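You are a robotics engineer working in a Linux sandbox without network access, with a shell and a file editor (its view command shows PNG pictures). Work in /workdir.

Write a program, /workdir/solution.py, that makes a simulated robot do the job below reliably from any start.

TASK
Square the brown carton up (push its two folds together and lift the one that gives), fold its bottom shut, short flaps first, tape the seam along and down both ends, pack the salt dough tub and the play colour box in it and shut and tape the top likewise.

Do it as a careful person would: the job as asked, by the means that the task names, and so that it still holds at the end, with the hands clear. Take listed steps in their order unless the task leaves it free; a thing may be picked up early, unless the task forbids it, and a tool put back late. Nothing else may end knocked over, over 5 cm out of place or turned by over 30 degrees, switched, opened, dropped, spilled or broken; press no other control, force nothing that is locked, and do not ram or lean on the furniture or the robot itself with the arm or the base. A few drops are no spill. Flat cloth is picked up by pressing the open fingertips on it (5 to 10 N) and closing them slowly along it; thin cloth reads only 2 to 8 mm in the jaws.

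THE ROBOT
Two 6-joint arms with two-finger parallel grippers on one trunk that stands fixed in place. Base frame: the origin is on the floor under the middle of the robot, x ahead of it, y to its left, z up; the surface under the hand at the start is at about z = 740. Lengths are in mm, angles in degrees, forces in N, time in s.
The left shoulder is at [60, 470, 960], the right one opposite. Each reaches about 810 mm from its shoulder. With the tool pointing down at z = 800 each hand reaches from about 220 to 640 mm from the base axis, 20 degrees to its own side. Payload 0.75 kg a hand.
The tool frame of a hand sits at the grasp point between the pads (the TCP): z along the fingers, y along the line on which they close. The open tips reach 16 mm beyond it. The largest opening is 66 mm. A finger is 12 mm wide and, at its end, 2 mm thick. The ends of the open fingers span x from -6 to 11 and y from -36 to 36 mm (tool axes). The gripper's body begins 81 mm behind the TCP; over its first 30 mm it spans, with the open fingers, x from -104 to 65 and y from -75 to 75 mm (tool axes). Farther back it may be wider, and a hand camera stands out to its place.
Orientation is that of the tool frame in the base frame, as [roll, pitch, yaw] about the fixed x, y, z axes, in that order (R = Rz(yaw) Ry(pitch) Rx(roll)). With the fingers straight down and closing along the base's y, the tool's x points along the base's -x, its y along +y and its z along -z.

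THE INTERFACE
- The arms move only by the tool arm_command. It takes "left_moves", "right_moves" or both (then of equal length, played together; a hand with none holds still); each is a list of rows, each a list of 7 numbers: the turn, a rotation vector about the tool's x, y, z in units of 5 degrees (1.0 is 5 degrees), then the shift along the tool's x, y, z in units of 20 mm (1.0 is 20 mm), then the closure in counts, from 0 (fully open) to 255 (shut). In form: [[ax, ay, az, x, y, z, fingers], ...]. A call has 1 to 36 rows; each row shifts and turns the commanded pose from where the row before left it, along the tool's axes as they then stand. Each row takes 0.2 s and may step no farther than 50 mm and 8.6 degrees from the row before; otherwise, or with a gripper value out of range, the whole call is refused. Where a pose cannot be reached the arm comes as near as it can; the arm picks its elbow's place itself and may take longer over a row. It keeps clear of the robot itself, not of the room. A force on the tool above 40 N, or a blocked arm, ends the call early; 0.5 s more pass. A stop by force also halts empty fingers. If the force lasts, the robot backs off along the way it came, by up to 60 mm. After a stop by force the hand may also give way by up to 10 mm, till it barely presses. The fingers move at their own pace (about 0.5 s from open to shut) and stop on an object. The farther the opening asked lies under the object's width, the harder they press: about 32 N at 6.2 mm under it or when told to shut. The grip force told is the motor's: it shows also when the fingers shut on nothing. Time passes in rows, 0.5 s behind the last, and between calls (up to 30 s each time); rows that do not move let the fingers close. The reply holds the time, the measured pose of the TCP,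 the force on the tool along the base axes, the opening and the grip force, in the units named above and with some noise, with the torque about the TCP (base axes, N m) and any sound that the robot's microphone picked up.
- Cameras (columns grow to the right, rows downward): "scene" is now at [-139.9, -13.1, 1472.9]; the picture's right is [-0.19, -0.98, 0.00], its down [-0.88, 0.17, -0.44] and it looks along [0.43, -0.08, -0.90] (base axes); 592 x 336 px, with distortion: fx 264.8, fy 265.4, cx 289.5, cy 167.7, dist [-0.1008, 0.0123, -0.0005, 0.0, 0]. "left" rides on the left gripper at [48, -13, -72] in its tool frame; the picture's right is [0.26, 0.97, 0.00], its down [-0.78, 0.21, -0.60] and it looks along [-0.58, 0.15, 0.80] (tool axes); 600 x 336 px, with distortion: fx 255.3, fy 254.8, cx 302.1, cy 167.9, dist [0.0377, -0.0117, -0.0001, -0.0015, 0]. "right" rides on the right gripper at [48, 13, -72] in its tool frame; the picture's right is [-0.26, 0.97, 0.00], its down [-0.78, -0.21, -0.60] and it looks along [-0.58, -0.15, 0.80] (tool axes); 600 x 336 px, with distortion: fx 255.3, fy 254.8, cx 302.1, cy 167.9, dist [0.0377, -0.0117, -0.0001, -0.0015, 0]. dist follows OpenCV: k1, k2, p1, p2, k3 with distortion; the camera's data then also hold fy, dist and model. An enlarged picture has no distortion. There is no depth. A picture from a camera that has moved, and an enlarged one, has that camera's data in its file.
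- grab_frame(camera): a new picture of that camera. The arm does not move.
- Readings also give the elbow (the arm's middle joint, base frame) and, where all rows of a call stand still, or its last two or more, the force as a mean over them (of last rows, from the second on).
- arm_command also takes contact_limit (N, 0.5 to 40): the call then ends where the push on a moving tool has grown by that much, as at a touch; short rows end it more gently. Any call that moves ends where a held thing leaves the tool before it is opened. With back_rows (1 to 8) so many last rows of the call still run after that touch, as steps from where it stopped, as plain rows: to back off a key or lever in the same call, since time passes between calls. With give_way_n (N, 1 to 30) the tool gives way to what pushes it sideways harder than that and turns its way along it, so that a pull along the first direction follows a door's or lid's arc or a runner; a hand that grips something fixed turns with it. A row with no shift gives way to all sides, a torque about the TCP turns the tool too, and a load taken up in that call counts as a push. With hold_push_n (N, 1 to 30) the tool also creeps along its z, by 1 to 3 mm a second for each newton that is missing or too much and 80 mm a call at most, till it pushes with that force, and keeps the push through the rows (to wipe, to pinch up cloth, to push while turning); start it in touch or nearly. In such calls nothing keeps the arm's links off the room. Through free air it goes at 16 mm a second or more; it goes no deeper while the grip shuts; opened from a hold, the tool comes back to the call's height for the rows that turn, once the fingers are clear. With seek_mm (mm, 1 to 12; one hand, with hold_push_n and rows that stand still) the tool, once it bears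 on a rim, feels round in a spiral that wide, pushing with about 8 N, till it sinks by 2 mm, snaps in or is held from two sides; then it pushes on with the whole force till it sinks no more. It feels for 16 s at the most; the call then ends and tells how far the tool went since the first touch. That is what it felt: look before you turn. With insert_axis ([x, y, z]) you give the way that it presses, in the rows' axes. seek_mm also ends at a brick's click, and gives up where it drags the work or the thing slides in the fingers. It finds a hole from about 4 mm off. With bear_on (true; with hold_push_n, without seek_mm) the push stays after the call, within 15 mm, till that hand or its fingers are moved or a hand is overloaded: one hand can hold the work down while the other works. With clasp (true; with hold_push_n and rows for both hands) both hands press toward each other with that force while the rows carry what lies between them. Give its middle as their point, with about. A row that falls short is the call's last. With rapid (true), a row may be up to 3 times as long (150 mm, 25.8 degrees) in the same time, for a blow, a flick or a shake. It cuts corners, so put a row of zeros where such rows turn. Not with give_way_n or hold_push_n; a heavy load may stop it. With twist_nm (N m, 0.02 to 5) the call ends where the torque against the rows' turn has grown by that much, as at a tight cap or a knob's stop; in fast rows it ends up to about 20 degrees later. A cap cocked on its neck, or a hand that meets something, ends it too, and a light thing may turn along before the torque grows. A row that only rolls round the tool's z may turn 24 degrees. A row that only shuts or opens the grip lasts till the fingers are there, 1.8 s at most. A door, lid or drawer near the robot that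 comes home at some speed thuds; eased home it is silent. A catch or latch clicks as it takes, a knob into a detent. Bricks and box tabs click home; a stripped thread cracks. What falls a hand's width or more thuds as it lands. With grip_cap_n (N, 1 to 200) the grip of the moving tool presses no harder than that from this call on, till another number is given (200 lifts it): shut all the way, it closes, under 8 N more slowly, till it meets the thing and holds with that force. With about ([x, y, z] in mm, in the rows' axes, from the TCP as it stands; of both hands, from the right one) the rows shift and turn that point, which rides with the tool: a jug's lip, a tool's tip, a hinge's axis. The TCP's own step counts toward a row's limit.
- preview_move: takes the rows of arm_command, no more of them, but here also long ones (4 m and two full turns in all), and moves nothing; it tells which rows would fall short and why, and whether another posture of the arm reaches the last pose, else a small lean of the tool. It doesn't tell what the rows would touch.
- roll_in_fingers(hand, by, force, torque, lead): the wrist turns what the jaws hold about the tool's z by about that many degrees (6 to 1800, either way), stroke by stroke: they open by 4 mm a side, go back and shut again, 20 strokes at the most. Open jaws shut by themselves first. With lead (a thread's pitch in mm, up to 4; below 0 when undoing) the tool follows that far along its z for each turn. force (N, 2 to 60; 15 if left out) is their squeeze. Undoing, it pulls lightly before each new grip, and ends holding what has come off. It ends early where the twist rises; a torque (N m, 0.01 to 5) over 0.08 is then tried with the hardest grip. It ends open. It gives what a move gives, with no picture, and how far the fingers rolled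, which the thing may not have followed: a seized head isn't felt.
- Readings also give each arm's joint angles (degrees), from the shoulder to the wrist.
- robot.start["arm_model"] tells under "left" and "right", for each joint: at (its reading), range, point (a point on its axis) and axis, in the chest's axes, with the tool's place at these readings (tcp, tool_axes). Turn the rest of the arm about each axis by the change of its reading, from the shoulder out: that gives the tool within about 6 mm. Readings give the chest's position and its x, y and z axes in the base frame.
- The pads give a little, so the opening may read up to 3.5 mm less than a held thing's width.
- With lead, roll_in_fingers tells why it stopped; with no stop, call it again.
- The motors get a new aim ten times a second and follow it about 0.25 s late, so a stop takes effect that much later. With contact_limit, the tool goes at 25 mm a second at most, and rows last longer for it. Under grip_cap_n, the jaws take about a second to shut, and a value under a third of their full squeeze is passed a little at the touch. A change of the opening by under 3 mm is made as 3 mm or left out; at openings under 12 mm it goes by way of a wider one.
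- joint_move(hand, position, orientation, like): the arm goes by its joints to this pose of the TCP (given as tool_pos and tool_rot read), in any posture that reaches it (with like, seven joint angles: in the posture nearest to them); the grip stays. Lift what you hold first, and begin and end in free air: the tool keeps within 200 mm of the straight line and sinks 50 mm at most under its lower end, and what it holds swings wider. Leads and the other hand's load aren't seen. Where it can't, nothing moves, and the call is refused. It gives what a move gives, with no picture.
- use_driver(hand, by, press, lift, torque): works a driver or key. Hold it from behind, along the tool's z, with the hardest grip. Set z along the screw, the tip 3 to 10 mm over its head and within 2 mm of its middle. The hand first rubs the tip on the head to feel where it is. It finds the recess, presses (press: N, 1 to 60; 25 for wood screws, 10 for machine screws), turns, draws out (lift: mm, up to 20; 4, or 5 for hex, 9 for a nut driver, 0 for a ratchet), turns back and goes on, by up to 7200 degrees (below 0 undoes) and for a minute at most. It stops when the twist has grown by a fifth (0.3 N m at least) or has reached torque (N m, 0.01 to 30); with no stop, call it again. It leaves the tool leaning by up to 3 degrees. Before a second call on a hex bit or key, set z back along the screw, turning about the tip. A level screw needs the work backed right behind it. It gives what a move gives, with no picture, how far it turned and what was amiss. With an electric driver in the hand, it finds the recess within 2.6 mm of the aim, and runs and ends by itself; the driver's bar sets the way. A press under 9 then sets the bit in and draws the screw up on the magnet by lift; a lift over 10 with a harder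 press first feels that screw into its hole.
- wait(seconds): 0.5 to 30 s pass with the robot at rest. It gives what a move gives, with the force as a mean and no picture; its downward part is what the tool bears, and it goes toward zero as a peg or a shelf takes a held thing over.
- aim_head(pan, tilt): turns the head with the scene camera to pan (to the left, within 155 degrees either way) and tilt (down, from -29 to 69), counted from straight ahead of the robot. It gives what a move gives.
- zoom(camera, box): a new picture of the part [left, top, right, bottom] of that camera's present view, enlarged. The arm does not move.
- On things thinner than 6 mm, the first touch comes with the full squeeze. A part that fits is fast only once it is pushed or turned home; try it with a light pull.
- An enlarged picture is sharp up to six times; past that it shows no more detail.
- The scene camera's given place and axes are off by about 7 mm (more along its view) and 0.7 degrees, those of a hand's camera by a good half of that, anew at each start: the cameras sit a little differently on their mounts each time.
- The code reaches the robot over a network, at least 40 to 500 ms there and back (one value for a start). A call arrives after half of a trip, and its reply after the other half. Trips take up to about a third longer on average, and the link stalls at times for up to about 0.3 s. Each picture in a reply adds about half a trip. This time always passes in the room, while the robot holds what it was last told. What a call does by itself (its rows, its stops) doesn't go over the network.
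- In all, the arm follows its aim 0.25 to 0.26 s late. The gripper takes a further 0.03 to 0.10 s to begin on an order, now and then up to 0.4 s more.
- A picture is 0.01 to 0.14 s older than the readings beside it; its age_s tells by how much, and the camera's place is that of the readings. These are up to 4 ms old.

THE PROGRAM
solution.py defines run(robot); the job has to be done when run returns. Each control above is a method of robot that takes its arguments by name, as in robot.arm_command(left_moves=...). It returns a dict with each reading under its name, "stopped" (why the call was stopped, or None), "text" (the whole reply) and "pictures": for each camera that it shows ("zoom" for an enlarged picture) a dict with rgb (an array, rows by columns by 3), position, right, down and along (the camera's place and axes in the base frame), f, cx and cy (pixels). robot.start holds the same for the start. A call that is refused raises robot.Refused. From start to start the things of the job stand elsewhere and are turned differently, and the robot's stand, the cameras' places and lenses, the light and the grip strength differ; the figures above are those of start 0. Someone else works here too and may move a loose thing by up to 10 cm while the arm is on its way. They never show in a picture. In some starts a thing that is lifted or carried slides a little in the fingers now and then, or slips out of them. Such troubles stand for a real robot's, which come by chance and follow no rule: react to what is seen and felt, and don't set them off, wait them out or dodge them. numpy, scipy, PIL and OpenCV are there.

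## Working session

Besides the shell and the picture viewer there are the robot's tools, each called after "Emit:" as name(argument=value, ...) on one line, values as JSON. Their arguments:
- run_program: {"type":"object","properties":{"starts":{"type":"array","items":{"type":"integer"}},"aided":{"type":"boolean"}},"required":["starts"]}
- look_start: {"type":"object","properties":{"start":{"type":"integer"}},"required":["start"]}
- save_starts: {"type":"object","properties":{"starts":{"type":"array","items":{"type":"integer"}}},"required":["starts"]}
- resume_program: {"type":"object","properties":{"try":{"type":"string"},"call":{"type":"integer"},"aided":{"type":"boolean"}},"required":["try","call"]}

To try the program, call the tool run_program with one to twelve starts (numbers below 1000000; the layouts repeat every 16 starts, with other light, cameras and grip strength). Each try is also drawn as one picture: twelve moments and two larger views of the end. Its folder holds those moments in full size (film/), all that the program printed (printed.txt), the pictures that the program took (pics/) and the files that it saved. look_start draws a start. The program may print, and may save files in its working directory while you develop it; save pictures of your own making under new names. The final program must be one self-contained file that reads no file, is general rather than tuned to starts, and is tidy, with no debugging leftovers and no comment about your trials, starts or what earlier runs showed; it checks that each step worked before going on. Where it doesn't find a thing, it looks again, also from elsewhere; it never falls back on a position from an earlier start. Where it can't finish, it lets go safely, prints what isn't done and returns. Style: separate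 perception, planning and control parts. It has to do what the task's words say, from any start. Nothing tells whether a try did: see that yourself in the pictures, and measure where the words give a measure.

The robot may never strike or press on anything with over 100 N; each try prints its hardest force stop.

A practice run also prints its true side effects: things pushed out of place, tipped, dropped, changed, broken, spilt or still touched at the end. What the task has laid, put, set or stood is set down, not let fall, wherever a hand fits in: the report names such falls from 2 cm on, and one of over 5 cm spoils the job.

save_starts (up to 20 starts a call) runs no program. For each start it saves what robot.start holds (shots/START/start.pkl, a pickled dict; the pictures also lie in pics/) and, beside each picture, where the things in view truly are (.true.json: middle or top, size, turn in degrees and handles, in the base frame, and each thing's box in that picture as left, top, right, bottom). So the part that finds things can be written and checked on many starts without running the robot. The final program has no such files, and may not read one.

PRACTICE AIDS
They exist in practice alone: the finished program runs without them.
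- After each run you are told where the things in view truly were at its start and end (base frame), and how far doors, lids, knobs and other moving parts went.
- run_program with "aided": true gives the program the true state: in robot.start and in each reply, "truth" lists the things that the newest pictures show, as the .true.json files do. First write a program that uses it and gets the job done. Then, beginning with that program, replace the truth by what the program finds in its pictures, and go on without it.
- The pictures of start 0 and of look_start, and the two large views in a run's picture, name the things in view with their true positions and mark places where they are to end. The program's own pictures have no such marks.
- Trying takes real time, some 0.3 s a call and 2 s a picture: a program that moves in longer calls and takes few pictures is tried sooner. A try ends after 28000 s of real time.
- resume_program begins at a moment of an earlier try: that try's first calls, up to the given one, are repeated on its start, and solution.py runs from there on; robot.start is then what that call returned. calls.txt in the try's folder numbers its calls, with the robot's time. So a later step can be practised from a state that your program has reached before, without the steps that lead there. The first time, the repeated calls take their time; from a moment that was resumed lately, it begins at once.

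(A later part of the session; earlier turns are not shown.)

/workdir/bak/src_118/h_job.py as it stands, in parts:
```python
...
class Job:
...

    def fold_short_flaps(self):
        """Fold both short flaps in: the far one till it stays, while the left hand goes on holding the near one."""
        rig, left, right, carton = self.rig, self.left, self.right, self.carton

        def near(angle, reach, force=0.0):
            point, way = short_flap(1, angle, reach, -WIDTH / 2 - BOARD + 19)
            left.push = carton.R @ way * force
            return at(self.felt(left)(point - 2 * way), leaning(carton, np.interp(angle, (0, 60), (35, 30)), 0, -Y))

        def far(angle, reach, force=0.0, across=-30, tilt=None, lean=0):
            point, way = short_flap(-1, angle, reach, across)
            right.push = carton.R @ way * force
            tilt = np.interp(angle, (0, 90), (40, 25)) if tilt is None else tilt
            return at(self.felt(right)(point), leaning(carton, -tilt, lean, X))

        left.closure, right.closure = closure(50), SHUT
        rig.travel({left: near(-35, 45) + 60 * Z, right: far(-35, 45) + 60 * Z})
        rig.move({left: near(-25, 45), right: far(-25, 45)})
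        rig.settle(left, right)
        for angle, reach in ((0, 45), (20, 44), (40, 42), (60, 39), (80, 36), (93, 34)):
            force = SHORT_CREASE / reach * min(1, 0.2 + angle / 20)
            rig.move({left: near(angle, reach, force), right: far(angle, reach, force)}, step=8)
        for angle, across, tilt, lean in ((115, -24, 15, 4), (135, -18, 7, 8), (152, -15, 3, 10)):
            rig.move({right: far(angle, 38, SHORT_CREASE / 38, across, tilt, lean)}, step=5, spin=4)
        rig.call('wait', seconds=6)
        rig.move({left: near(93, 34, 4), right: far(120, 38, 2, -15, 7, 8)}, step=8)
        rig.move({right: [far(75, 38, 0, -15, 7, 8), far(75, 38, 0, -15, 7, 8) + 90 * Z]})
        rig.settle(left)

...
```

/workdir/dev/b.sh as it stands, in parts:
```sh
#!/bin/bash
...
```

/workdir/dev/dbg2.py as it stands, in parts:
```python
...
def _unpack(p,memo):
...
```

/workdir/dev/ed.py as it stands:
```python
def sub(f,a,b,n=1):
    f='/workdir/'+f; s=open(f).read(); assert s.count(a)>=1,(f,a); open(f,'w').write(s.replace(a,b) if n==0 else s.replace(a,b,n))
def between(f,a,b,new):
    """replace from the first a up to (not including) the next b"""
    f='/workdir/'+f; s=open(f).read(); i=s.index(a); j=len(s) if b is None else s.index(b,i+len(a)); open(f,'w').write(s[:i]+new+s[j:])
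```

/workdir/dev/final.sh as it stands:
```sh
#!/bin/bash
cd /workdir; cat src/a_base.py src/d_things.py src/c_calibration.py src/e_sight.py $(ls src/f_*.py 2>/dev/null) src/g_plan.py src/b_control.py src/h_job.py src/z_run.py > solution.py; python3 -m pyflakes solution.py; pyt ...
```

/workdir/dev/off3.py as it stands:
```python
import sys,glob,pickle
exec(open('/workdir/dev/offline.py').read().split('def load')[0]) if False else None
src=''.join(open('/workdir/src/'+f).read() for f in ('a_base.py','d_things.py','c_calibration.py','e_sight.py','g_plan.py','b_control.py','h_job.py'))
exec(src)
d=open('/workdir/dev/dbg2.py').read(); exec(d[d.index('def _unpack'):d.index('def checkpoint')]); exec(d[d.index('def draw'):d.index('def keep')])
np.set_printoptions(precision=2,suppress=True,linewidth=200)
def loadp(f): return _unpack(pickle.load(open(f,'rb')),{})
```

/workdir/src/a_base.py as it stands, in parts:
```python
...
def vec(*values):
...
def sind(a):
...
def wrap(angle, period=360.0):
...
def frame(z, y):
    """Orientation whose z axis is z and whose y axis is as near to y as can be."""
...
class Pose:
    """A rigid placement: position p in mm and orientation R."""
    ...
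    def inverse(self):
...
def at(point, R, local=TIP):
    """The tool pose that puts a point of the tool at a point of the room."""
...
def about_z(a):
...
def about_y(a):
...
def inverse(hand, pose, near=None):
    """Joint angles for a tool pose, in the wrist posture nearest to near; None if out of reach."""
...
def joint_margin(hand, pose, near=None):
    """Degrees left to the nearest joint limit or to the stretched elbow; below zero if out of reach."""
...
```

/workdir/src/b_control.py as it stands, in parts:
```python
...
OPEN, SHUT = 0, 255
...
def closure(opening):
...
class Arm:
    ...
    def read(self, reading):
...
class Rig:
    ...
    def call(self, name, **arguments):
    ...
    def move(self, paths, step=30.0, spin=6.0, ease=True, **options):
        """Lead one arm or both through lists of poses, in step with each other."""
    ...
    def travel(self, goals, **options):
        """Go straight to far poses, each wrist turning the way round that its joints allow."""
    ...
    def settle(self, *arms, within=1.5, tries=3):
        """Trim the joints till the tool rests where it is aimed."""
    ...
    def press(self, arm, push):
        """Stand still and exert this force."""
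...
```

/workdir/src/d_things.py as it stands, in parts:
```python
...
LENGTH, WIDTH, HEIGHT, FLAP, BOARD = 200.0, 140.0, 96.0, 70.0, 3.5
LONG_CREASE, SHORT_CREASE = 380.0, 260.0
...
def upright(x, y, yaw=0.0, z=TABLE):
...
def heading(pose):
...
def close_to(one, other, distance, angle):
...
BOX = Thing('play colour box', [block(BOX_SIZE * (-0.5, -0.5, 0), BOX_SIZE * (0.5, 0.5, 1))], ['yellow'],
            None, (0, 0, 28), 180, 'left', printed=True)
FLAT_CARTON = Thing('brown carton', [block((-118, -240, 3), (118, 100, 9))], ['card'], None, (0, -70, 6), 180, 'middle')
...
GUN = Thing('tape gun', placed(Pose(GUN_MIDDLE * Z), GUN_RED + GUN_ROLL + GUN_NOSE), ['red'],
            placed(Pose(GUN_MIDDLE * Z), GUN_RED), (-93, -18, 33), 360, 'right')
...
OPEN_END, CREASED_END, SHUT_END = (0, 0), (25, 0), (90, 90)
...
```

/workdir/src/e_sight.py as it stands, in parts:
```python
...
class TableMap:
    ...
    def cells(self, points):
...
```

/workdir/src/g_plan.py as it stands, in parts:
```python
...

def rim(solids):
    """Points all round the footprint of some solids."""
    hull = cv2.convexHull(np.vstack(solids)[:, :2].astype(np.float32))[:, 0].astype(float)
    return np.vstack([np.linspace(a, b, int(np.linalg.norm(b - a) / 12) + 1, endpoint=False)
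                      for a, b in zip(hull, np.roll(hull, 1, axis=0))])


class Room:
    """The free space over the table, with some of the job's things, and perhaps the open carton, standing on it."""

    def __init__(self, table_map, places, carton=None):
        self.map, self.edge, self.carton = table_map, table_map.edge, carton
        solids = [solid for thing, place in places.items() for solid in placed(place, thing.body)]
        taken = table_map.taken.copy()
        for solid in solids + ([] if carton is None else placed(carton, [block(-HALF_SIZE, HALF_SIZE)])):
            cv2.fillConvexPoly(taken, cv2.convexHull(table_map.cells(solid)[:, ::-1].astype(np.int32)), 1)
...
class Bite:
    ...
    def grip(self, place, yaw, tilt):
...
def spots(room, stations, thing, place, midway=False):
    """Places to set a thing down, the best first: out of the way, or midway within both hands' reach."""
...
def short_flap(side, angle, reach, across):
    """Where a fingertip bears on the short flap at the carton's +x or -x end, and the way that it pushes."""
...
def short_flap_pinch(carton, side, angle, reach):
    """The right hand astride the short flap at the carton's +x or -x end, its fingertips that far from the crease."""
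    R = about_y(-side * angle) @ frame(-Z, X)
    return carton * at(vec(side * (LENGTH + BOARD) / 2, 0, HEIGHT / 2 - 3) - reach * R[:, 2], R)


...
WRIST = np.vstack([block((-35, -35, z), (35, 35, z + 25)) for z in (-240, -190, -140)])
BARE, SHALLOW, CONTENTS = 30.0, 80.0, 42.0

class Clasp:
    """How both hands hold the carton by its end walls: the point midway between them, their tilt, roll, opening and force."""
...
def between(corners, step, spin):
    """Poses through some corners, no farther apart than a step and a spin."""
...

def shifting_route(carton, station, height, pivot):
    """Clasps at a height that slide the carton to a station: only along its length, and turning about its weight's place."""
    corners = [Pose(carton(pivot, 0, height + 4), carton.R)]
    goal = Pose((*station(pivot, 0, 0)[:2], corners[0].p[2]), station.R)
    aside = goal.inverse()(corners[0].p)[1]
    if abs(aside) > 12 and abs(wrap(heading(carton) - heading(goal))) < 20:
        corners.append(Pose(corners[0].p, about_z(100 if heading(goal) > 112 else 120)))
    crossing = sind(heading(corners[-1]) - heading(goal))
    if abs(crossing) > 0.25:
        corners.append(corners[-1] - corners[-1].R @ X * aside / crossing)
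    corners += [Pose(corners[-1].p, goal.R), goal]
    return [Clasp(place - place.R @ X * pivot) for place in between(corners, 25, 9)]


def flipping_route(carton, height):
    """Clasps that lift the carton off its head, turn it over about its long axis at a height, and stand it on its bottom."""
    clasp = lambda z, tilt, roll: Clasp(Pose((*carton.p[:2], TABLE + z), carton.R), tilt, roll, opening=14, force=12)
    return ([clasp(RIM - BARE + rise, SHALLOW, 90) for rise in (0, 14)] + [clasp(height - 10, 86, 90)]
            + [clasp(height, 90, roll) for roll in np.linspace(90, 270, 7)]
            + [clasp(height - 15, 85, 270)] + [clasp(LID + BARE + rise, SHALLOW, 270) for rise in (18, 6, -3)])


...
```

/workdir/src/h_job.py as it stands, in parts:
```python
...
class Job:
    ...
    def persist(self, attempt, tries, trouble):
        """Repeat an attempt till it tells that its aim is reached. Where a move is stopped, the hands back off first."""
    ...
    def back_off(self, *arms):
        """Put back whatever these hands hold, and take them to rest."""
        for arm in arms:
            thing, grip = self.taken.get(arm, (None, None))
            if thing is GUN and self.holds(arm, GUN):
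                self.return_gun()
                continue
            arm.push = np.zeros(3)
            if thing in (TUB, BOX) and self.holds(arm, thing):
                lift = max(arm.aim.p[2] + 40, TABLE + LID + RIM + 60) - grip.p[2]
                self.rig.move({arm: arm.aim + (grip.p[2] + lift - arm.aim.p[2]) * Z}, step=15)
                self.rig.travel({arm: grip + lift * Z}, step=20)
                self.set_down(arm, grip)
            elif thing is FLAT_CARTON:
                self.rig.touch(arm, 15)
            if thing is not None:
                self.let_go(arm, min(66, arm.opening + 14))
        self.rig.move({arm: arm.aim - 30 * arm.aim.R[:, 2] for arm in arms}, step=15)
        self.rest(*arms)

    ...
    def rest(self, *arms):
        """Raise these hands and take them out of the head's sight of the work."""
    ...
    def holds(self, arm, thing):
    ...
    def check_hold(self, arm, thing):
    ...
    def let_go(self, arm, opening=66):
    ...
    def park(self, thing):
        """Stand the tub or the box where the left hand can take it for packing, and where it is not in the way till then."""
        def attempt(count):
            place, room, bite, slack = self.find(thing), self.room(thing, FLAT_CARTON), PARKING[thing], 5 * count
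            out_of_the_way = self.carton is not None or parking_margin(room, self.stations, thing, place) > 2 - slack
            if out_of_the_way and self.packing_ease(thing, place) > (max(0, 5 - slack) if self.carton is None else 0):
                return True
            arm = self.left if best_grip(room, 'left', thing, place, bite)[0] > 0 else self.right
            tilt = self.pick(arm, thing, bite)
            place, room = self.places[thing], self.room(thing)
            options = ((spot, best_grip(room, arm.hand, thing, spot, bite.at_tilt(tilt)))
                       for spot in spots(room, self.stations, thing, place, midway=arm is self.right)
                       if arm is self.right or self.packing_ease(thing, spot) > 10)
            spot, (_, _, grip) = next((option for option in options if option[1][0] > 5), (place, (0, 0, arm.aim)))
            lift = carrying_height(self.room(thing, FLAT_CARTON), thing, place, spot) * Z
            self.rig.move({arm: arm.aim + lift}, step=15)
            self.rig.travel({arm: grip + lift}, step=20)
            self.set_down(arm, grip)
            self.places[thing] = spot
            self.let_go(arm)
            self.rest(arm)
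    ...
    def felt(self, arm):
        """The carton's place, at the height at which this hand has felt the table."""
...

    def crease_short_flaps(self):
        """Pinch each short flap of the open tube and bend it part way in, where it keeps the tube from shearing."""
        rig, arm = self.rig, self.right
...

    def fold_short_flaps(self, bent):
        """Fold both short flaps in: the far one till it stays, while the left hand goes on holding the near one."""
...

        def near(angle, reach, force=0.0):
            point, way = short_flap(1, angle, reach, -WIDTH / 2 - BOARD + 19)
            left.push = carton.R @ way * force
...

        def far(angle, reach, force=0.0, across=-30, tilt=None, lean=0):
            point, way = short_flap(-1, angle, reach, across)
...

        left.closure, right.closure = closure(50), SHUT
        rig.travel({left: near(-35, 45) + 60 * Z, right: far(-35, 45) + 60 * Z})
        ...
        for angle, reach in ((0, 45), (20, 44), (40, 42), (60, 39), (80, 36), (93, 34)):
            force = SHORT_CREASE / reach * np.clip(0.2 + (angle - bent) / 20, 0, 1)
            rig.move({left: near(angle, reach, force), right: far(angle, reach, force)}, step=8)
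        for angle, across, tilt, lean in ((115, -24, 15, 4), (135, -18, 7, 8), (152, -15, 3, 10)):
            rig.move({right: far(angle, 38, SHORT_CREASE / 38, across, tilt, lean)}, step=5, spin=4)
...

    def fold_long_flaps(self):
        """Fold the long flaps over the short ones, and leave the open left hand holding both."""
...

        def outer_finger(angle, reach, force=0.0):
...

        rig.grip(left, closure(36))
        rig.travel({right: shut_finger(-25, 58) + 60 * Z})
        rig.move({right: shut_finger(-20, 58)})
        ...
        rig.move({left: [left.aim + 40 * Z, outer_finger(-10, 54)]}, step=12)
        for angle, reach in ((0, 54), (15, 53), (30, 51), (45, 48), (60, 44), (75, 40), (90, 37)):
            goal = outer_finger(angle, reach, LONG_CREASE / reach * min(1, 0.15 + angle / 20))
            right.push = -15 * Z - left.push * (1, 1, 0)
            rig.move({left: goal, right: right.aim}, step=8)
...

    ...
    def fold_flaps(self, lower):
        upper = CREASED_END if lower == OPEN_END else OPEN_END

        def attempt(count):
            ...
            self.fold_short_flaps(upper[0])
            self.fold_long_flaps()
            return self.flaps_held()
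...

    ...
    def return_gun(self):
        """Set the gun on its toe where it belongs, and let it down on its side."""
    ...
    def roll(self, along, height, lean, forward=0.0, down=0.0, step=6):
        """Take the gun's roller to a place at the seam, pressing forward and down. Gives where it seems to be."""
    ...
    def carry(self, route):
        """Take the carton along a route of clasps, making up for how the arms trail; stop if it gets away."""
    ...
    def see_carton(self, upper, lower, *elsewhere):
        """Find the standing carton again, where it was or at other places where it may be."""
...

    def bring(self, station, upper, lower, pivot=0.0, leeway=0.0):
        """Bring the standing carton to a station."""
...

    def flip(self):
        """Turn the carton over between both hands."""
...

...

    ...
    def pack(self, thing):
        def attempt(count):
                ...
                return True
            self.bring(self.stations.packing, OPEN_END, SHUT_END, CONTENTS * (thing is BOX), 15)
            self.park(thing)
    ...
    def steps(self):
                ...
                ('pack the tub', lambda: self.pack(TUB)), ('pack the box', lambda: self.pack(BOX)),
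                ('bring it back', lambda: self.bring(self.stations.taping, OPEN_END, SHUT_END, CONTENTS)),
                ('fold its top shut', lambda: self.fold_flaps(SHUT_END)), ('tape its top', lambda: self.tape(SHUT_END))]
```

```bash
cd /workdir && python3 - <<'E'
import sys; sys.path.insert(0,'dev')
from ed import *
f='src/h_job.py'
between(f,'    def crease_short_flaps(self):','    def fold_short_flaps','''    def drag(self, arm, side, goal):
        """Pinch the open carton's short flap at its +x or -x end, and draw the carton by it to a goal."""
        rig, start = self.rig, self.felt(arm)
        arm.closure = OPEN
        rig.travel({arm: short_flap_pinch(start, side, 0, 105)})
        rig.move({arm: short_flap_pinch(start, side, 0, 40)}, step=12)
        rig.settle(arm)
        self.taken[arm] = FLAT_CARTON, arm.aim
        rig.grip(arm, SHUT)
        self.check_hold(arm, FLAT_CARTON)
        self.carton = upright(*goal.p[:2], heading(goal), self.carton.p[2])
        rig.move({arm: [short_flap_pinch(place, side, 0, 42) for place in between([start, self.felt(arm)], 30, 9)]}, step=8, spin=2.5)

    def leave_flap(self, arm, side, angle):
        self.let_go(arm, 40)
        clear = short_flap_pinch(self.felt(arm), side, angle, 90)
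        self.rig.move({arm: [clear, clear + 30 * Z]})

    def crease_short_flaps(self, lower):
        """Pinch each short flap and bend it part way in: so it is easy to fold, and keeps the open tube from shearing."""
        rig, arm = self.rig, self.right
        goal = self.stations.taping * upright(0, 0, -5 * (lower == OPEN_END))
        for side in (-1, 1):
            pinch = lambda angle: short_flap_pinch(self.felt(arm), side, angle, 40)
            self.drag(arm, side, goal)
            arm.push = -8 * Z
            rig.move({arm: [pinch(angle) for angle in (0, 15, 30, 45)]}, step=8, spin=4)
            rig.call('wait', seconds=5)
            rig.move({arm: pinch(CREASED_END[0])}, step=8, spin=4)
            rig.press(arm, np.zeros(3))
            self.leave_flap(arm, side, CREASED_END[0])
        self.rest(arm)

''')
sub(f,'def fold_short_flaps(self, bent):','def fold_short_flaps(self):')
sub(f,'short_flap(1, angle, reach, -WIDTH / 2 - BOARD + 19)','short_flap(1, angle, reach, -WIDTH / 2)')
sub(f,'force=0.0, across=-30, tilt','force=0.0, across=-36, tilt')
sub(f,'left.closure, right.closure = closure(50), SHUT','left.closure, right.closure = OPEN, SHUT')
sub(f,'(angle - bent) / 20','(angle - CREASED_END[0]) / 20')
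sub(f,'((115, -24, 15, 4), (135','((115, -26, 15, 4), (135')
sub(f,'''        rig.grip(left, closure(36))
''','''        for opening in (51, 36):
            left.closure = closure(opening)
            rig.move({left: [left.aim + carton.R @ Y * 7] * 2})
''')
sub(f,'''((0, 54), (15, 53), (30, 51), (45, 48), (60, 44), (75, 40), (90, 37)):
            goal = outer_finger(angle, reach, LONG_CREASE / reach * min(1, 0.15 + angle / 20))
''','''((0, 54), (15, 53), (30, 51), (45, 46), (60, 40), (75, 33), (90, 28)):
            goal = outer_finger(angle, reach, LONG_CREASE / max(reach, 40) * min(1, 0.15 + angle / 20))
''')
between(f,'        upper = CREASED_END if lower == OPEN_END else OPEN_END','            self.fold_long_flaps()','''        def attempt(count):
            if count:
                self.back_off(self.left, self.right)
            else:
                self.crease_short_flaps(lower)
            self.see_carton(CREASED_END, lower)
            self.fold_short_flaps()
''')
between(f,'    def bring(self, station','    def flip(self):','''    def bring(self, station, upper, lower, leeway=0.0):
        """Bring the standing carton to a station: by a flap if its top is open, else between both hands."""
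        def attempt(count):
            carton, slack = self.see_carton(upper, lower, *[station][:count]), leeway + min(12 + 6 * count, 30)
            if close_to(carton, station, slack, slack / 2):
                return True
            if upper == SHUT_END:
                return self.carry(shifting_route(carton, station))
            hand, side = dragging_hand(carton, station)
            arm = self.rig.arms[hand]
            self.drag(arm, side, station)
            self.rig.settle(arm, within=3)
            self.leave_flap(arm, side, 0)
            self.rest(arm)
        self.persist(attempt, 6, 'the carton does not come along')

''')
sub(f,'self.bring(self.stations.packing, OPEN_END, SHUT_END, CONTENTS * (thing is BOX), 15)','self.bring(self.stations.packing, OPEN_END, SHUT_END, 12)')
sub(f,'self.bring(self.stations.taping, OPEN_END, SHUT_END, CONTENTS)','self.bring(self.stations.taping, OPEN_END, SHUT_END, 12)')
g='src/g_plan.py'
sub(g,'BARE, SHALLOW, CONTENTS = 30.0, 80.0, 42.0','BARE, SHALLOW = 30.0, 80.0')
between(g,'def shifting_route','def flipping_route','''def shifting_route(carton, station):
    """Clasps that take the carton, standing on its head, to a station: moving only along its length, and turning."""
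    corners = [carton + (4 - BARE) * Z]
    goal = Pose((*station.p[:2], corners[0].p[2]), station.R)
    aside = goal.inverse()(corners[0].p)[1]
    if abs(aside) > 12 and abs(wrap(heading(carton) - heading(goal))) < 20:
        corners.append(Pose(corners[0].p, about_z(100 if heading(goal) > 112 else 120)))
    crossing = sind(heading(corners[-1]) - heading(goal))
    if abs(crossing) > 0.25:
        corners.append(corners[-1] - corners[-1].R @ X * aside / crossing)
    corners += [Pose(corners[-1].p, goal.R), goal]
    return [Clasp(place) for place in between(corners, 25, 9)]


''')
sub(g,'''    """The right hand astride the short flap at the carton's +x or -x end, its fingertips that far from the crease."""
    R = about_y(-side * angle) @ frame(-Z, X)
    return carton * at(vec(side * (LENGTH + BOARD) / 2, 0, HEIGHT / 2 - 3) - reach * R[:, 2], R)
''','''    """A hand astride the short flap at the carton's +x or -x end, its fingertips that far from the crease."""
    R = about_y(-side * angle) @ frame(-Z, X)
    return carton * at(vec(side * (LENGTH + BOARD) / 2, 0, HEIGHT / 2 - 3) - reach * R[:, 2], R)


def dragging_hand(carton, station):
    """The hand and the end to draw the open carton by: if it can be reached the near end, where the weight lies."""
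    places = carton, upright(*station.p[:2], heading(station), carton.p[2])
    reached = min(joint_margin('left', short_flap_pinch(place, 1, 0, reach)) for place in places for reach in (40, 120)) > 3
    return ('left', 1) if reached else ('right', -1)
''')
E
cat > /tmp/t1.py <<'E'
exec(open('/workdir/dev/off3.py').read())
for x in (350,368):
  for P in (upright(x,-115,135,791),upright(x-5,30,90,791),upright(x-5,-50,90,791),upright(x-5,-130,90,791),upright(x+20,-140,125,791)):
    print(P.p[:2],[ (h,s,[round(joint_margin(h,short_flap_pinch(P,s,0,r))) for r in (40,120)], (lambda q:None if q is None else q[5].round())(inverse(h,short_flap_pinch(P,s,0,40)))) for h,s in(('left',1),('right',-1),('right',1))])
E
python3 /tmp/t1.py; python3 dev/mont.py view/m.png 2 1.2 runs/129_start9/pics/0*_scene.png $(ls runs/129_start9/pics/*zoom.png | sed -n '13,16p') ; ls runs/129_start9/pics/ | grep -v json | sed -n '20,50p' | tr '\n' ' '
```

```text
[ 350. -115.] [('left', 1, [23, 12], np.float64(-112.0)), ('right', -1, [45, 45], np.float64(-7.0)), ('right', 1, [41, 43], np.float64(18.0))]
[345.  30.] [('left', 1, [48, 47], np.float64(-50.0)), ('right', -1, [39, 41], np.float64(54.0)), ('right', 1, [-99, -99], None)]
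[345. -50.] [('left', 1, [36, 39], np.float64(-56.0)), ('right', -1, [50, 48], np.float64(48.0)), ('right', 1, [-99, -99], None)]
[ 345. -130.] [('left', 1, [18, -99], np.float64(-60.0)), ('right', -1, [60, 52], np.float64(40.0)), ('right', 1, [32, 33], np.float64(57.0))]
[ 370. -140.] [('left', 1, [10, -99], np.float64(-99.0)), ('right', -1, [48, 47], np.float64(-1.0)), ('right', 1, [40, 42], np.float64(24.0))]
[ 368. -115.] [('left', 1, [21, 3], np.float64(-110.0)), ('right', -1, [42, 43], np.float64(-8.0)), ('right', 1, [39, 41], np.float64(16.0))]
[363.  30.] [('left', 1, [46, 46], np.float64(-48.0)), ('right', -1, [37, 40], np.float64(53.0)), ('right', 1, [-99, -99], None)]
[363. -50.] [('left', 1, [34, 36], np.float64(-54.0)), ('right', -1, [48, 47], np.float64(46.0)), ('right', 1, [-99, -99], None)]
[ 363. -130.] [('left', 1, [11, -99], np.float64(-59.0)), ('right', -1, [57, 51], np.float64(38.0)), ('right', 1, [29, 28], np.float64(56.0))]
[ 388. -140.] [('left', 1, [-99, -99], None), ('right', -1, [45, 45], np.float64(-2.0)), ('right', 1, [38, 41], np.float64(22.0))]
040_right.png 043_right.png 045_right.png 048_right.png 050_scene.png 052_zoom.png 053_zoom.png 054_zoom.png 055_zoom.png 056_zoom.png 057_zoom.png 058_zoom.png 059_zoom.png 060_scene.png 061_zoom.png 062_zoom.png 063_zoom.png 068_zoom.png 070_left.png 087_zoom.png 088_zoom.png 090_left.png 112_zoom.png 115_left.png 130_zoom.png 131_scene.png 135_zoom.png 136_scene.png 140_zoom.png 141_scene.png 145_zoom.png 
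```

View /workdir/view/m.png

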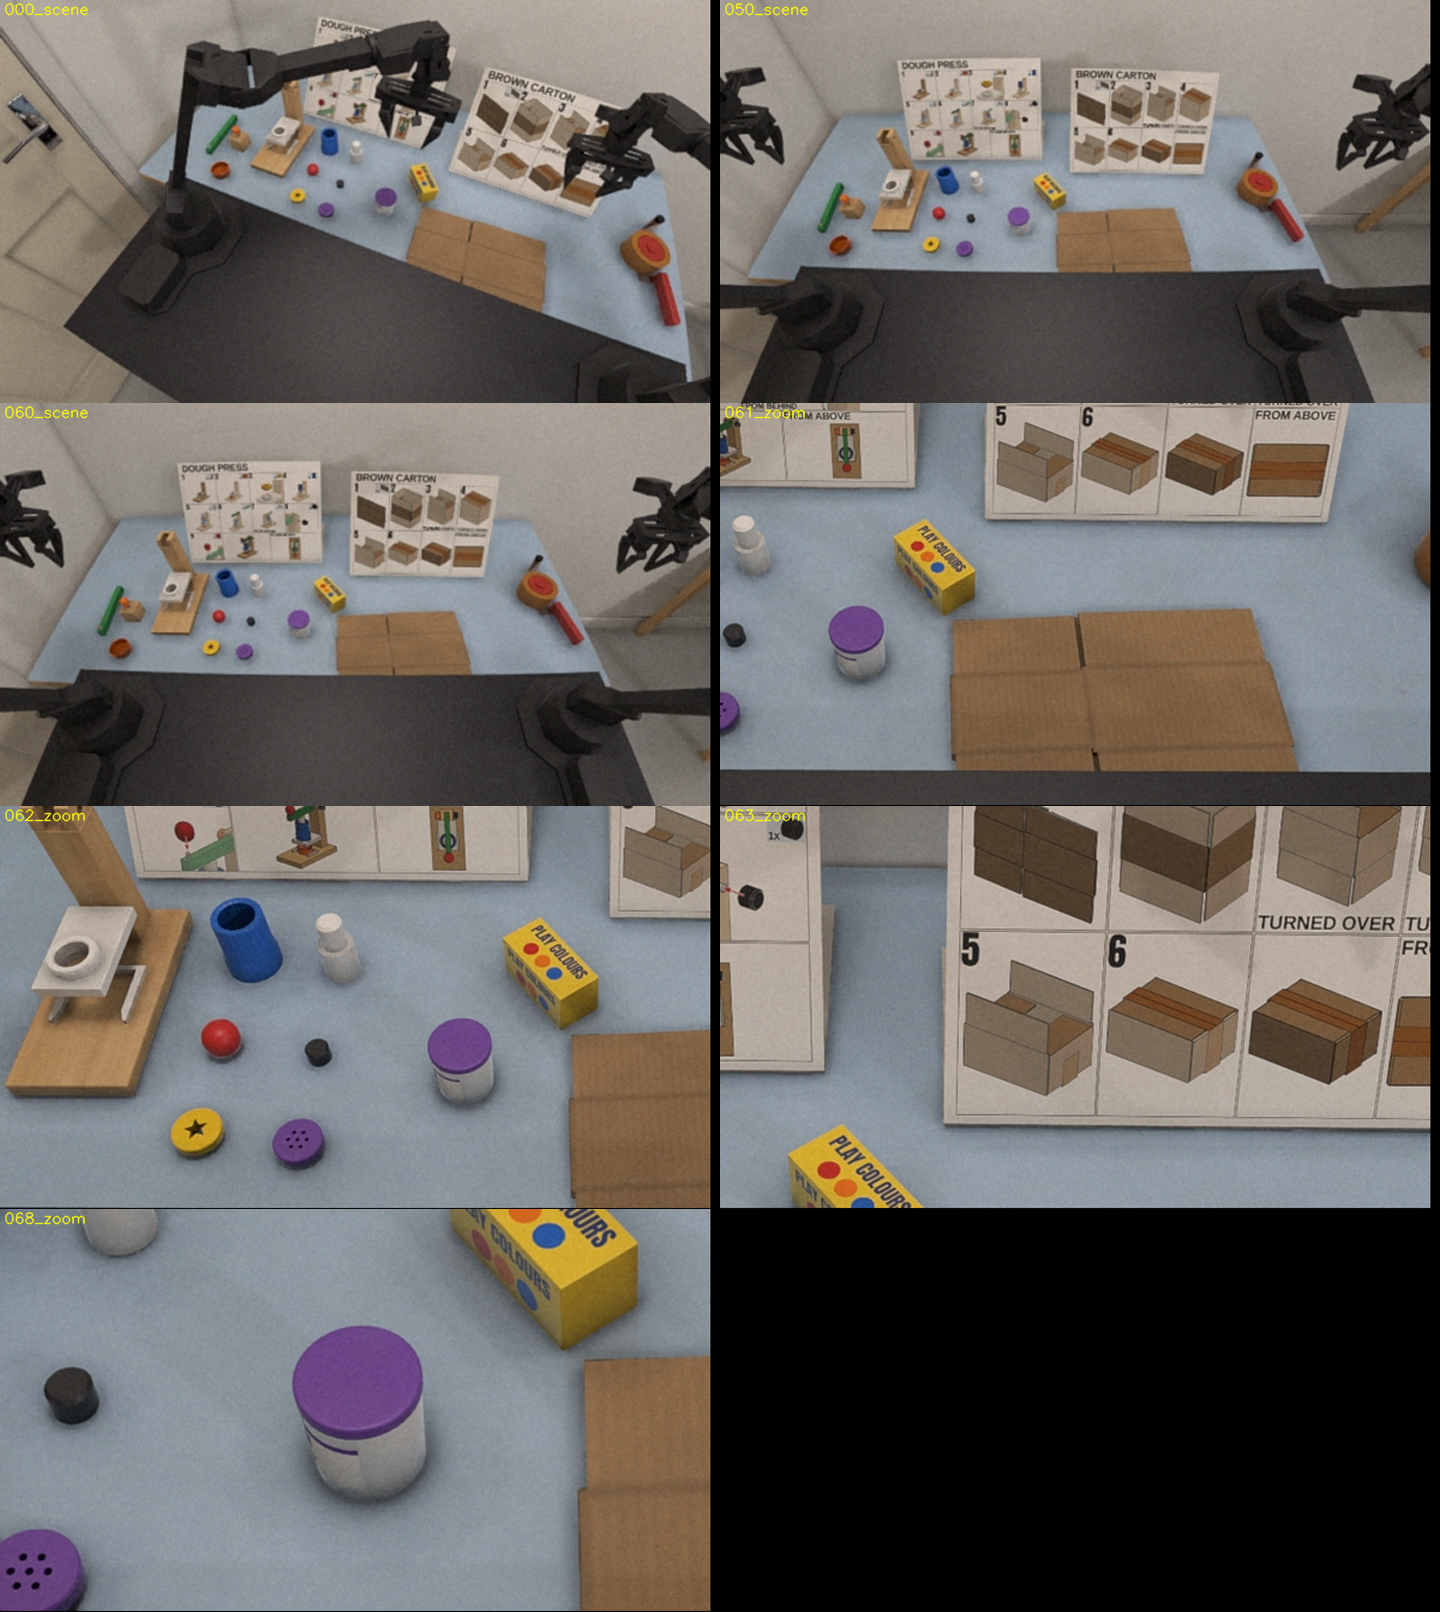

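```bash
cd /workdir && cat > dev/ckmap.py <<'E'
exec(open('/workdir/dev/off3.py').read())
import base64,zlib
def loadck(f):
    n,s=open(f).read().split(); p,i,c,T=pickle.loads(zlib.decompress(base64.b64decode(s))); return _unpack(p,{}),T
if __name__=='__main__':
  out=[]
  for d in sys.argv[1:]:
    j,T=loadck(d+'/ck_2.txt'); M=j.map
    m=np.dstack([(1-M.taken)*200]*3).astype(np.uint8); m[((M.back_line-100)/4).astype(int).clip(0,174),np.arange(350)]=(0,0,255)
    for n,t in T.items():
        if 'centre' in t and 'carton' not in n: u=M.cells(np.array(t['centre'])); m[u[0]-1:u[0]+1,u[1]-1:u[1]+1]=(0,255,0)
    out.append(cv2.resize(m[::-1,::-1],None,fx=2,fy=2,interpolation=0))
  while len(out)%2: out.append(out[0]*0)
  cv2.imwrite('/workdir/view/m.png',np.vstack([np.hstack(out[i:i+2]) for i in range(0,len(out),2)]))
E
python3 dev/ckmap.py runs/129_start9 runs/129_start10 runs/129_start8 runs/126_start3; python3 - <<'E'
import cv2,numpy as np
im=cv2.imread('/workdir/runs/129_start9/pics/062_zoom.png')[:,:,::-1].astype(float)
for p in ((205,265),(230,300),(197,265)): print(im[p[0]-2:p[0]+3,p[1]-2:p[1]+3].mean((0,1)))
E
```

```text
[51.16 48.56 47.64]
[140.88 150.4  158.88]
[50.32 47.48 47.36]
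```

View /workdir/view/m.png

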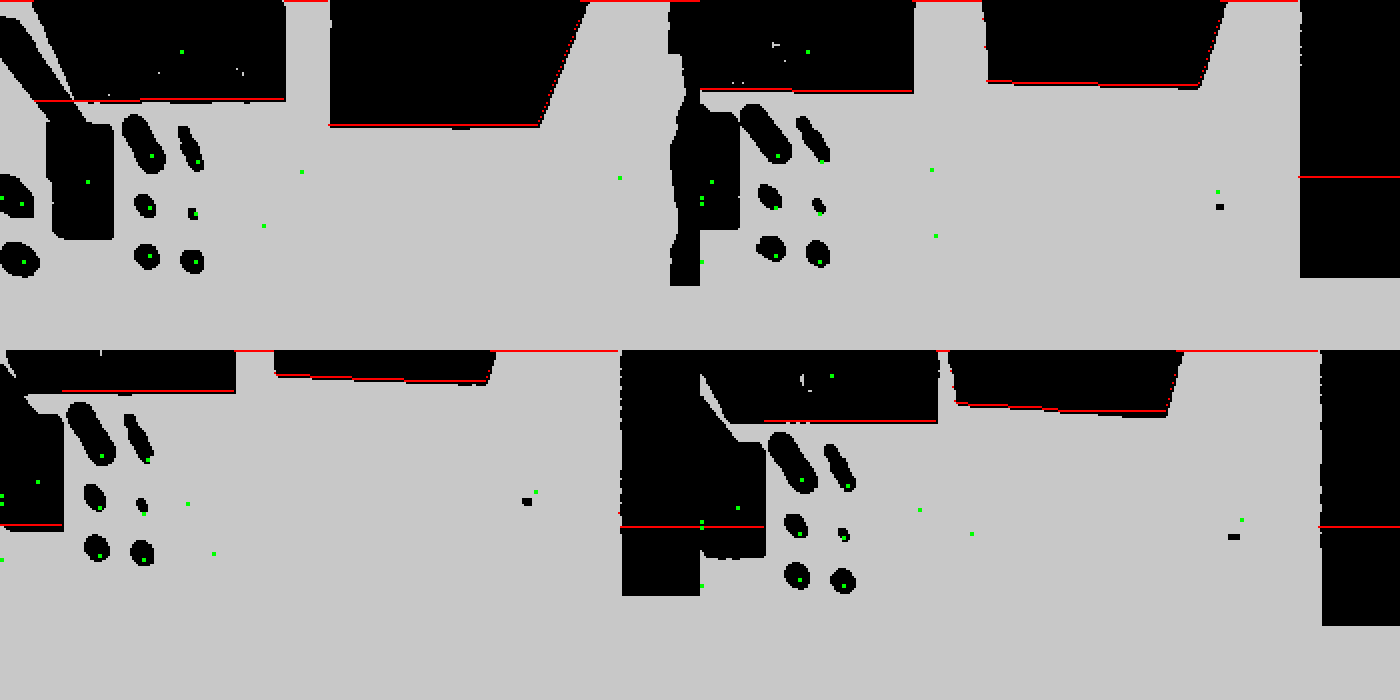

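```bash
cd /workdir && python3 - <<'E'
import sys; sys.path.insert(0,'dev')
from ed import *
g='src/g_plan.py'; f='src/h_job.py'
between(g,'def rim(solids):','class Room','''def footprint(solids):
    """Points all round the footprint of some solids, and within it."""
    hull = cv2.convexHull(np.vstack(solids)[:, :2].astype(np.float32))[:, 0].astype(float)
    rim = np.vstack([np.linspace(a, b, int(np.linalg.norm(b - a) / 12) + 1, endpoint=False)
                     for a, b in zip(hull, np.roll(hull, 1, axis=0))])
    return np.vstack([rim, 0.4 * rim[::2] + 0.6 * rim.mean(0)])


''')
s=open('/workdir/'+g).read(); import re
s=re.sub(r'(?<![A-Za-z_])rim\(','footprint(',s); open('/workdir/'+g,'w').write(s)
sub(g,"for reach in (40, 120)) > 3","for reach in (40, 80)) > 2")
sub(f,'''        for arm in arms:
            thing, grip = self.taken.get(arm, (None, None))
            if thing is GUN and self.holds(arm, GUN):
                self.return_gun()
                continue
            arm.push = np.zeros(3)
''','''        ways = {arm: -Z if arm.push[2] < -7 else arm.aim.R[:, 2] for arm in arms}
        for arm in arms:
            thing, grip = self.taken.get(arm, (None, None))
            if thing is GUN and self.holds(arm, GUN):
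                self.return_gun()
                continue
            arm.push = np.zeros(3)
''')
sub(f,"self.rig.move({arm: arm.aim - 30 * arm.aim.R[:, 2] for arm in arms}, step=15)","self.rig.move({arm: arm.aim - 30 * ways[arm] for arm in arms}, step=15)")
E
grep -n "rim(" src/*.py; X="dev/x_full.py" dev/b.sh - -
```

```text
(no output)
```

Emit:
run_program(starts=[11,12,13], aided=true)

```text
start 11: the program ran to its end; ended at 275 s after 202 calls; force stops 0; side effects: none; picture: runs/133_start11/film.png
truly, at the start (base frame, mm): brown carton middle [403.0, -195.0, 742.0], turned -90.0 degrees; salt dough tub middle [414.0, 79.0, 771.0], turned 88.0 degrees; brown carton inside top [361.0, -195.0, 813.0], turned -90.0 degrees; play colour box middle [519.0, -40.0, 765.0], turned -175.0 degrees; brown carton back wall middle [403.0, -335.0, 751.0], turned to 178.0 degrees (shut 90.0, open 0.0); brown carton back top flap middle [487.0, -335.0, 751.0], turned to 0.0 degrees (shut 90.0, open 0.0); brown carton back bottom flap middle [319.0, -335.0, 751.0], turned to 0.0 degrees (shut 90.0, open 0.0); brown carton left wall middle [403.0, -165.0, 748.0], turned to 2.0 degrees (shut 90.0, open 0.0); brown carton front top flap middle [487.0, -195.0, 742.0], turned to 0.0 degrees (shut 90.0, open 0.0); brown carton front bottom flap middle [319.0, -195.0, 742.0], turned to 0.0 degrees (shut 90.0, open 0.0); brown carton left top flap middle [483.0, -165.0, 748.0], turned to 0.0 degrees (shut 90.0, open 0.0); brown carton left bottom flap middle [323.0, -165.0, 748.0], turned to 0.0 degrees (shut 90.0, open 0.0); noodle die middle [328.0, 250.0, 747.0], turned 90.0 degrees; pin cap middle [423.0, 250.0, 749.0], turned 90.0 degrees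; red tape gun middle [442.0, -571.0, 769.0], turned 10.0 degrees; press piston middle [528.0, 245.0, 777.0], turned 90.0 degrees
truly, at the end (base frame, mm): brown carton middle [403.0, -195.0, 742.0], turned -90.0 degrees; salt dough tub middle [476.0, 199.0, 771.0], turned 29.0 degrees; brown carton inside top [361.0, -195.0, 813.0], turned -90.0 degrees; play colour box middle [316.0, -15.0, 765.0], turned -91.0 degrees; star die middle [338.0, 340.0, 747.0], turned 90.0 degrees; brown carton back bottom flap middle [319.0, -335.0, 751.0], turned to 0.0 degrees (shut 90.0, open 0.0); lever knob middle [433.0, 340.0, 757.0], turned 90.0 degrees; noodle die middle [328.0, 250.0, 747.0], turned 90.0 degrees; brown carton back wall middle [403.0, -335.0, 751.0], turned to 178.0 degrees (shut 90.0, open 0.0); pin cap middle [423.0, 250.0, 749.0], turned 90.0 degrees; press barrel middle [538.0, 335.0, 775.0], turned 90.0 degrees; brown carton back top flap middle [487.0, -335.0, 751.0], turned to 0.0 degrees (shut 90.0, open 0.0); press stand middle [486.0, 465.0, 837.0], turned -90.0 degrees; red tape gun middle [442.0, -571.0, 769.0], turned 10.0 degrees; press piston middle [528.0, 245.0, 777.0], turned 90.0 degrees; brown carton front bottom flap middle [319.0, -195.0, 742.0], turned to 0.0 degrees (shut 90.0, open 0.0)
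truly, parts that move: brown carton back wall turns from 90 (shut) to 0 (open) degrees: 178 at the start, 178 to 178 on the way, 178 at the end; brown carton back top flap turns from 90 (shut) to 0 (open) degrees: 0 at the start, 0 to 0 on the way, 0 at the end; brown carton back bottom flap turns from 90 (shut) to 0 (open) degrees: 0 at the start, 0 to 0 on the way, 0 at the end; brown carton left wall turns from 90 (shut) to 0 (open) degrees: 2 at the start, 2 to 2 on the way, 2 at the end; brown carton front top flap turns from 90 (shut) to 0 (open) degrees: 0 at the start, 0 to 0 on the way, 0 at the end; brown carton front bottom flap turns from 90 (shut) to 0 (open) degrees: 0 at the start, 0 to 0 on the way, 0 at the end; brown carton left top flap turns from 90 (shut) to 0 (open) degrees: 0 at the start, 0 to 0 on the way, 0 at the end; brown carton left bottom flap turns from 90 (shut) to 0 (open) degrees: 0 at the start, 0 to 0 on the way, 0 at the end

start 12: the program ran to its end; ended at 1633 s after 969 calls; force stops 0; side effects: none; picture: runs/133_start12/film.png
truly, at the start (base frame, mm): brown carton middle [403.0, 5.0, 742.0], turned -90.0 degrees; salt dough tub middle [442.0, 196.0, 771.0], turned 13.0 degrees; brown carton inside top [361.0, 5.0, 813.0], turned -90.0 degrees; play colour box middle [466.0, 296.0, 765.0], turned -91.0 degrees; brown carton back bottom flap middle [319.0, -135.0, 751.0], turned to 0.0 degrees (shut 90.0, open 0.0); brown carton back wall middle [403.0, -135.0, 751.0], turned to 178.0 degrees (shut 90.0, open 0.0); brown carton front bottom flap middle [319.0, 5.0, 742.0], turned to 0.0 degrees (shut 90.0, open 0.0); brown carton left bottom flap middle [323.0, 35.0, 748.0], turned to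 0.0 degrees (shut 90.0, open 0.0); brown carton back top flap middle [487.0, -135.0, 751.0], turned to 0.0 degrees (shut 90.0, open 0.0); brown carton left wall middle [403.0, 35.0, 748.0], turned to 2.0 degrees (shut 90.0, open 0.0); brown carton front top flap middle [487.0, 5.0, 742.0], turned to 0.0 degrees (shut 90.0, open 0.0); brown carton left top flap middle [483.0, 35.0, 748.0], turned to 0.0 degrees (shut 90.0, open 0.0); pin cap middle [423.0, 450.0, 749.0], turned 90.0 degrees; press piston middle [528.0, 445.0, 777.0], turned 90.0 degrees; noodle die middle [328.0, 450.0, 747.0], turned 90.0 degrees; red tape gun middle [442.0, -371.0, 769.0], turned 10.0 degrees
truly, at the end (base frame, mm): brown carton middle [400.0, -81.0, 790.0], turned -46.0 degrees; play colour box middle [354.0, -129.0, 769.0], turned 42.0 degrees; noodle die middle [328.0, 450.0, 747.0], turned 90.0 degrees; red tape gun middle [451.0, -369.0, 769.0], turned 0.0 degrees; brown carton right top flap middle [395.0, -181.0, 834.0], turned to 90.1 degrees (shut 90.0, open 0.0); pin cap middle [423.0, 450.0, 749.0], turned 90.0 degrees; brown carton back top flap middle [326.0, -159.0, 838.0], turned to 90.1 degrees (shut 90.0, open 0.0); brown carton right wall middle [421.0, -205.0, 790.0], turned to 87.9 degrees (shut 90.0, open 0.0); brown carton back wall middle [300.0, -184.0, 790.0], turned to 92.1 degrees (shut 90.0, open 0.0); star die middle [338.0, 540.0, 747.0], turned 90.0 degrees; press piston middle [528.0, 445.0, 777.0], turned 90.0 degrees; lever knob middle [433.0, 540.0, 757.0], turned 90.0 degrees; brown carton front top flap middle [374.0, -105.0, 838.0], turned to 90.3 degrees (shut 90.0, open 0.0); brown carton left top flap middle [304.0, -84.0, 834.0], turned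 to 90.0 degrees (shut 90.0, open 0.0); press barrel middle [538.0, 535.0, 775.0], turned 90.0 degrees; brown carton front bottom flap middle [374.0, -105.0, 742.0], turned to 90.0 degrees (shut 90.0, open 0.0)
truly, parts that move: brown carton back bottom flap turns from 90 (shut) to 0 (open) degrees: 0 at the start, -9.8 to 90.4 on the way, 90 at the end; brown carton back wall turns from 90 (shut) to 0 (open) degrees: 178 at the start, 45 to 178 on the way, 92.1 at the end; brown carton front bottom flap turns from 90 (shut) to 0 (open) degrees: 0 at the start, 0 to 90.4 on the way, 90 at the end; brown carton left bottom flap turns from 90 (shut) to 0 (open) degrees: 0 at the start, -0.9 to 99.5 on the way, 89.7 at the end; brown carton back top flap turns from 90 (shut) to 0 (open) degrees: 0 at the start, -2 to 90.4 on the way, 90.1 at the end; brown carton left wall turns from 90 (shut) to 0 (open) degrees: 2 at the start, 2 to 135 on the way, 87.9 at the end; brown carton front top flap turns from 90 (shut) to 0 (open) degrees: 0 at the start, -1.8 to 90.4 on the way, 90.3 at the end; brown carton left top flap turns from 90 (shut) to 0 (open) degrees: 0 at the start, -0.7 to 91.7 on the way, 90 at the end

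start 13: the program ran to its end; ended at 531 s after 390 calls; force stops 0; side effects: parcel gun is still touched; picture: runs/133_start13/film.png
truly, at the start (base frame, mm): salt dough tub middle [321.0, 33.0, 771.0], turned 117.0 degrees; brown carton inside top [434.0, -142.0, 813.0], turned -115.0 degrees; play colour box middle [523.0, 30.0, 765.0], turned 80.0 degrees; pivot pin middle [443.0, 645.0, 780.0], turned 90.0 degrees; pin block middle [443.0, 645.0, 762.0], turned -90.0 degrees; catch dish middle [328.0, 640.0, 751.0], turned 90.0 degrees; brown carton back wall middle [413.0, -287.0, 751.0], turned to 178.0 degrees (shut 90.0, open 0.0); brown carton back bottom flap middle [337.0, -252.0, 751.0], turned to 0.0 degrees (shut 90.0, open 0.0); press lever middle [456.0, 725.0, 756.0], turned -86.0 degrees; brown carton back top flap middle [489.0, -322.0, 751.0], turned to 0.0 degrees (shut 90.0, open 0.0); press stand middle [486.0, 515.0, 837.0], turned -90.0 degrees; brown carton left wall middle [485.0, -133.0, 748.0], turned to 2.0 degrees (shut 90.0, open 0.0); brown carton front bottom flap middle [396.0, -125.0, 742.0], turned to 0.0 degrees (shut 90.0, open 0.0); brown carton front top flap middle [548.0, -195.0, 742.0], turned to 0.0 degrees (shut 90.0, open 0.0); brown carton left bottom flap middle [412.0, -99.0, 748.0], turned to 0.0 degrees (shut 90.0, open 0.0); brown carton left top flap middle [557.0, -166.0, 748.0], turned to 0.0 degrees (shut 90.0, open 0.0)
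truly, at the end (base frame, mm): brown carton middle [293.0, -168.0, 859.0], turned -42.0 degrees; salt dough tub middle [367.0, 232.0, 771.0], turned 137.0 degrees; brown carton inside top [341.0, -114.0, 901.0], turned -42.0 degrees; play colour box middle [472.0, 220.0, 765.0], turned -180.0 degrees; red tape gun middle [318.0, -332.0, 793.0], turned -29.0 degrees; brown carton right bottom flap middle [393.0, -160.0, 903.0], turned to 90.7 degrees (shut 90.0, open 0.0); noodle die middle [328.0, 300.0, 747.0], turned 90.0 degrees; star die middle [338.0, 390.0, 747.0], turned 90.0 degrees; brown carton right wall middle [418.0, -184.0, 859.0], turned to 87.8 degrees (shut 90.0, open 0.0); brown carton front bottom flap middle [316.0, -141.0, 907.0], turned to 90.3 degrees (shut 90.0, open 0.0); lever knob middle [433.0, 390.0, 757.0], turned 90.0 degrees; pin cap middle [423.0, 300.0, 749.0], turned 90.0 degrees; press piston middle [528.0, 295.0, 777.0], turned 90.0 degrees; press barrel middle [538.0, 385.0, 775.0], turned 90.0 degrees; brown carton right top flap middle [418.0, -184.0, 779.0], turned to -0.0 degrees (shut 90.0, open 0.0); brown carton back bottom flap middle [369.0, -91.0, 907.0], turned to 90.3 degrees (shut 90.0, open 0.0)
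truly, parts that move: brown carton back wall turns from 90 (shut) to 0 (open) degrees: 178 at the start, 45 to 178 on the way, 92.2 at the end; brown carton back bottom flap turns from 90 (shut) to 0 (open) degrees: 0 at the start, -10.5 to 90.4 on the way, 90.3 at the end; brown carton back top flap turns from 90 (shut) to 0 (open) degrees: 0 at the start, -0.7 to 5.8 on the way, 1.9 at the end; brown carton left wall turns from 90 (shut) to 0 (open) degrees: 2 at the start, 2 to 135 on the way, 87.8 at the end; brown carton front bottom flap turns from 90 (shut) to 0 (open) degrees: 0 at the start, -2.1 to 90.4 on the way, 90.3 at the end; brown carton front top flap turns from 90 (shut) to 0 (open) degrees: 0 at the start, -3.5 to 3 on the way, -0.2 at the end; brown carton left bottom flap turns from 90 (shut) to 0 (open) degrees: 0 at the start, -0.3 to 95 on the way, 90 at the end; brown carton left top flap turns from 90 (shut) to 0 (open) degrees: 0 at the start, 0 to 0 on the way, 0 at the end
```

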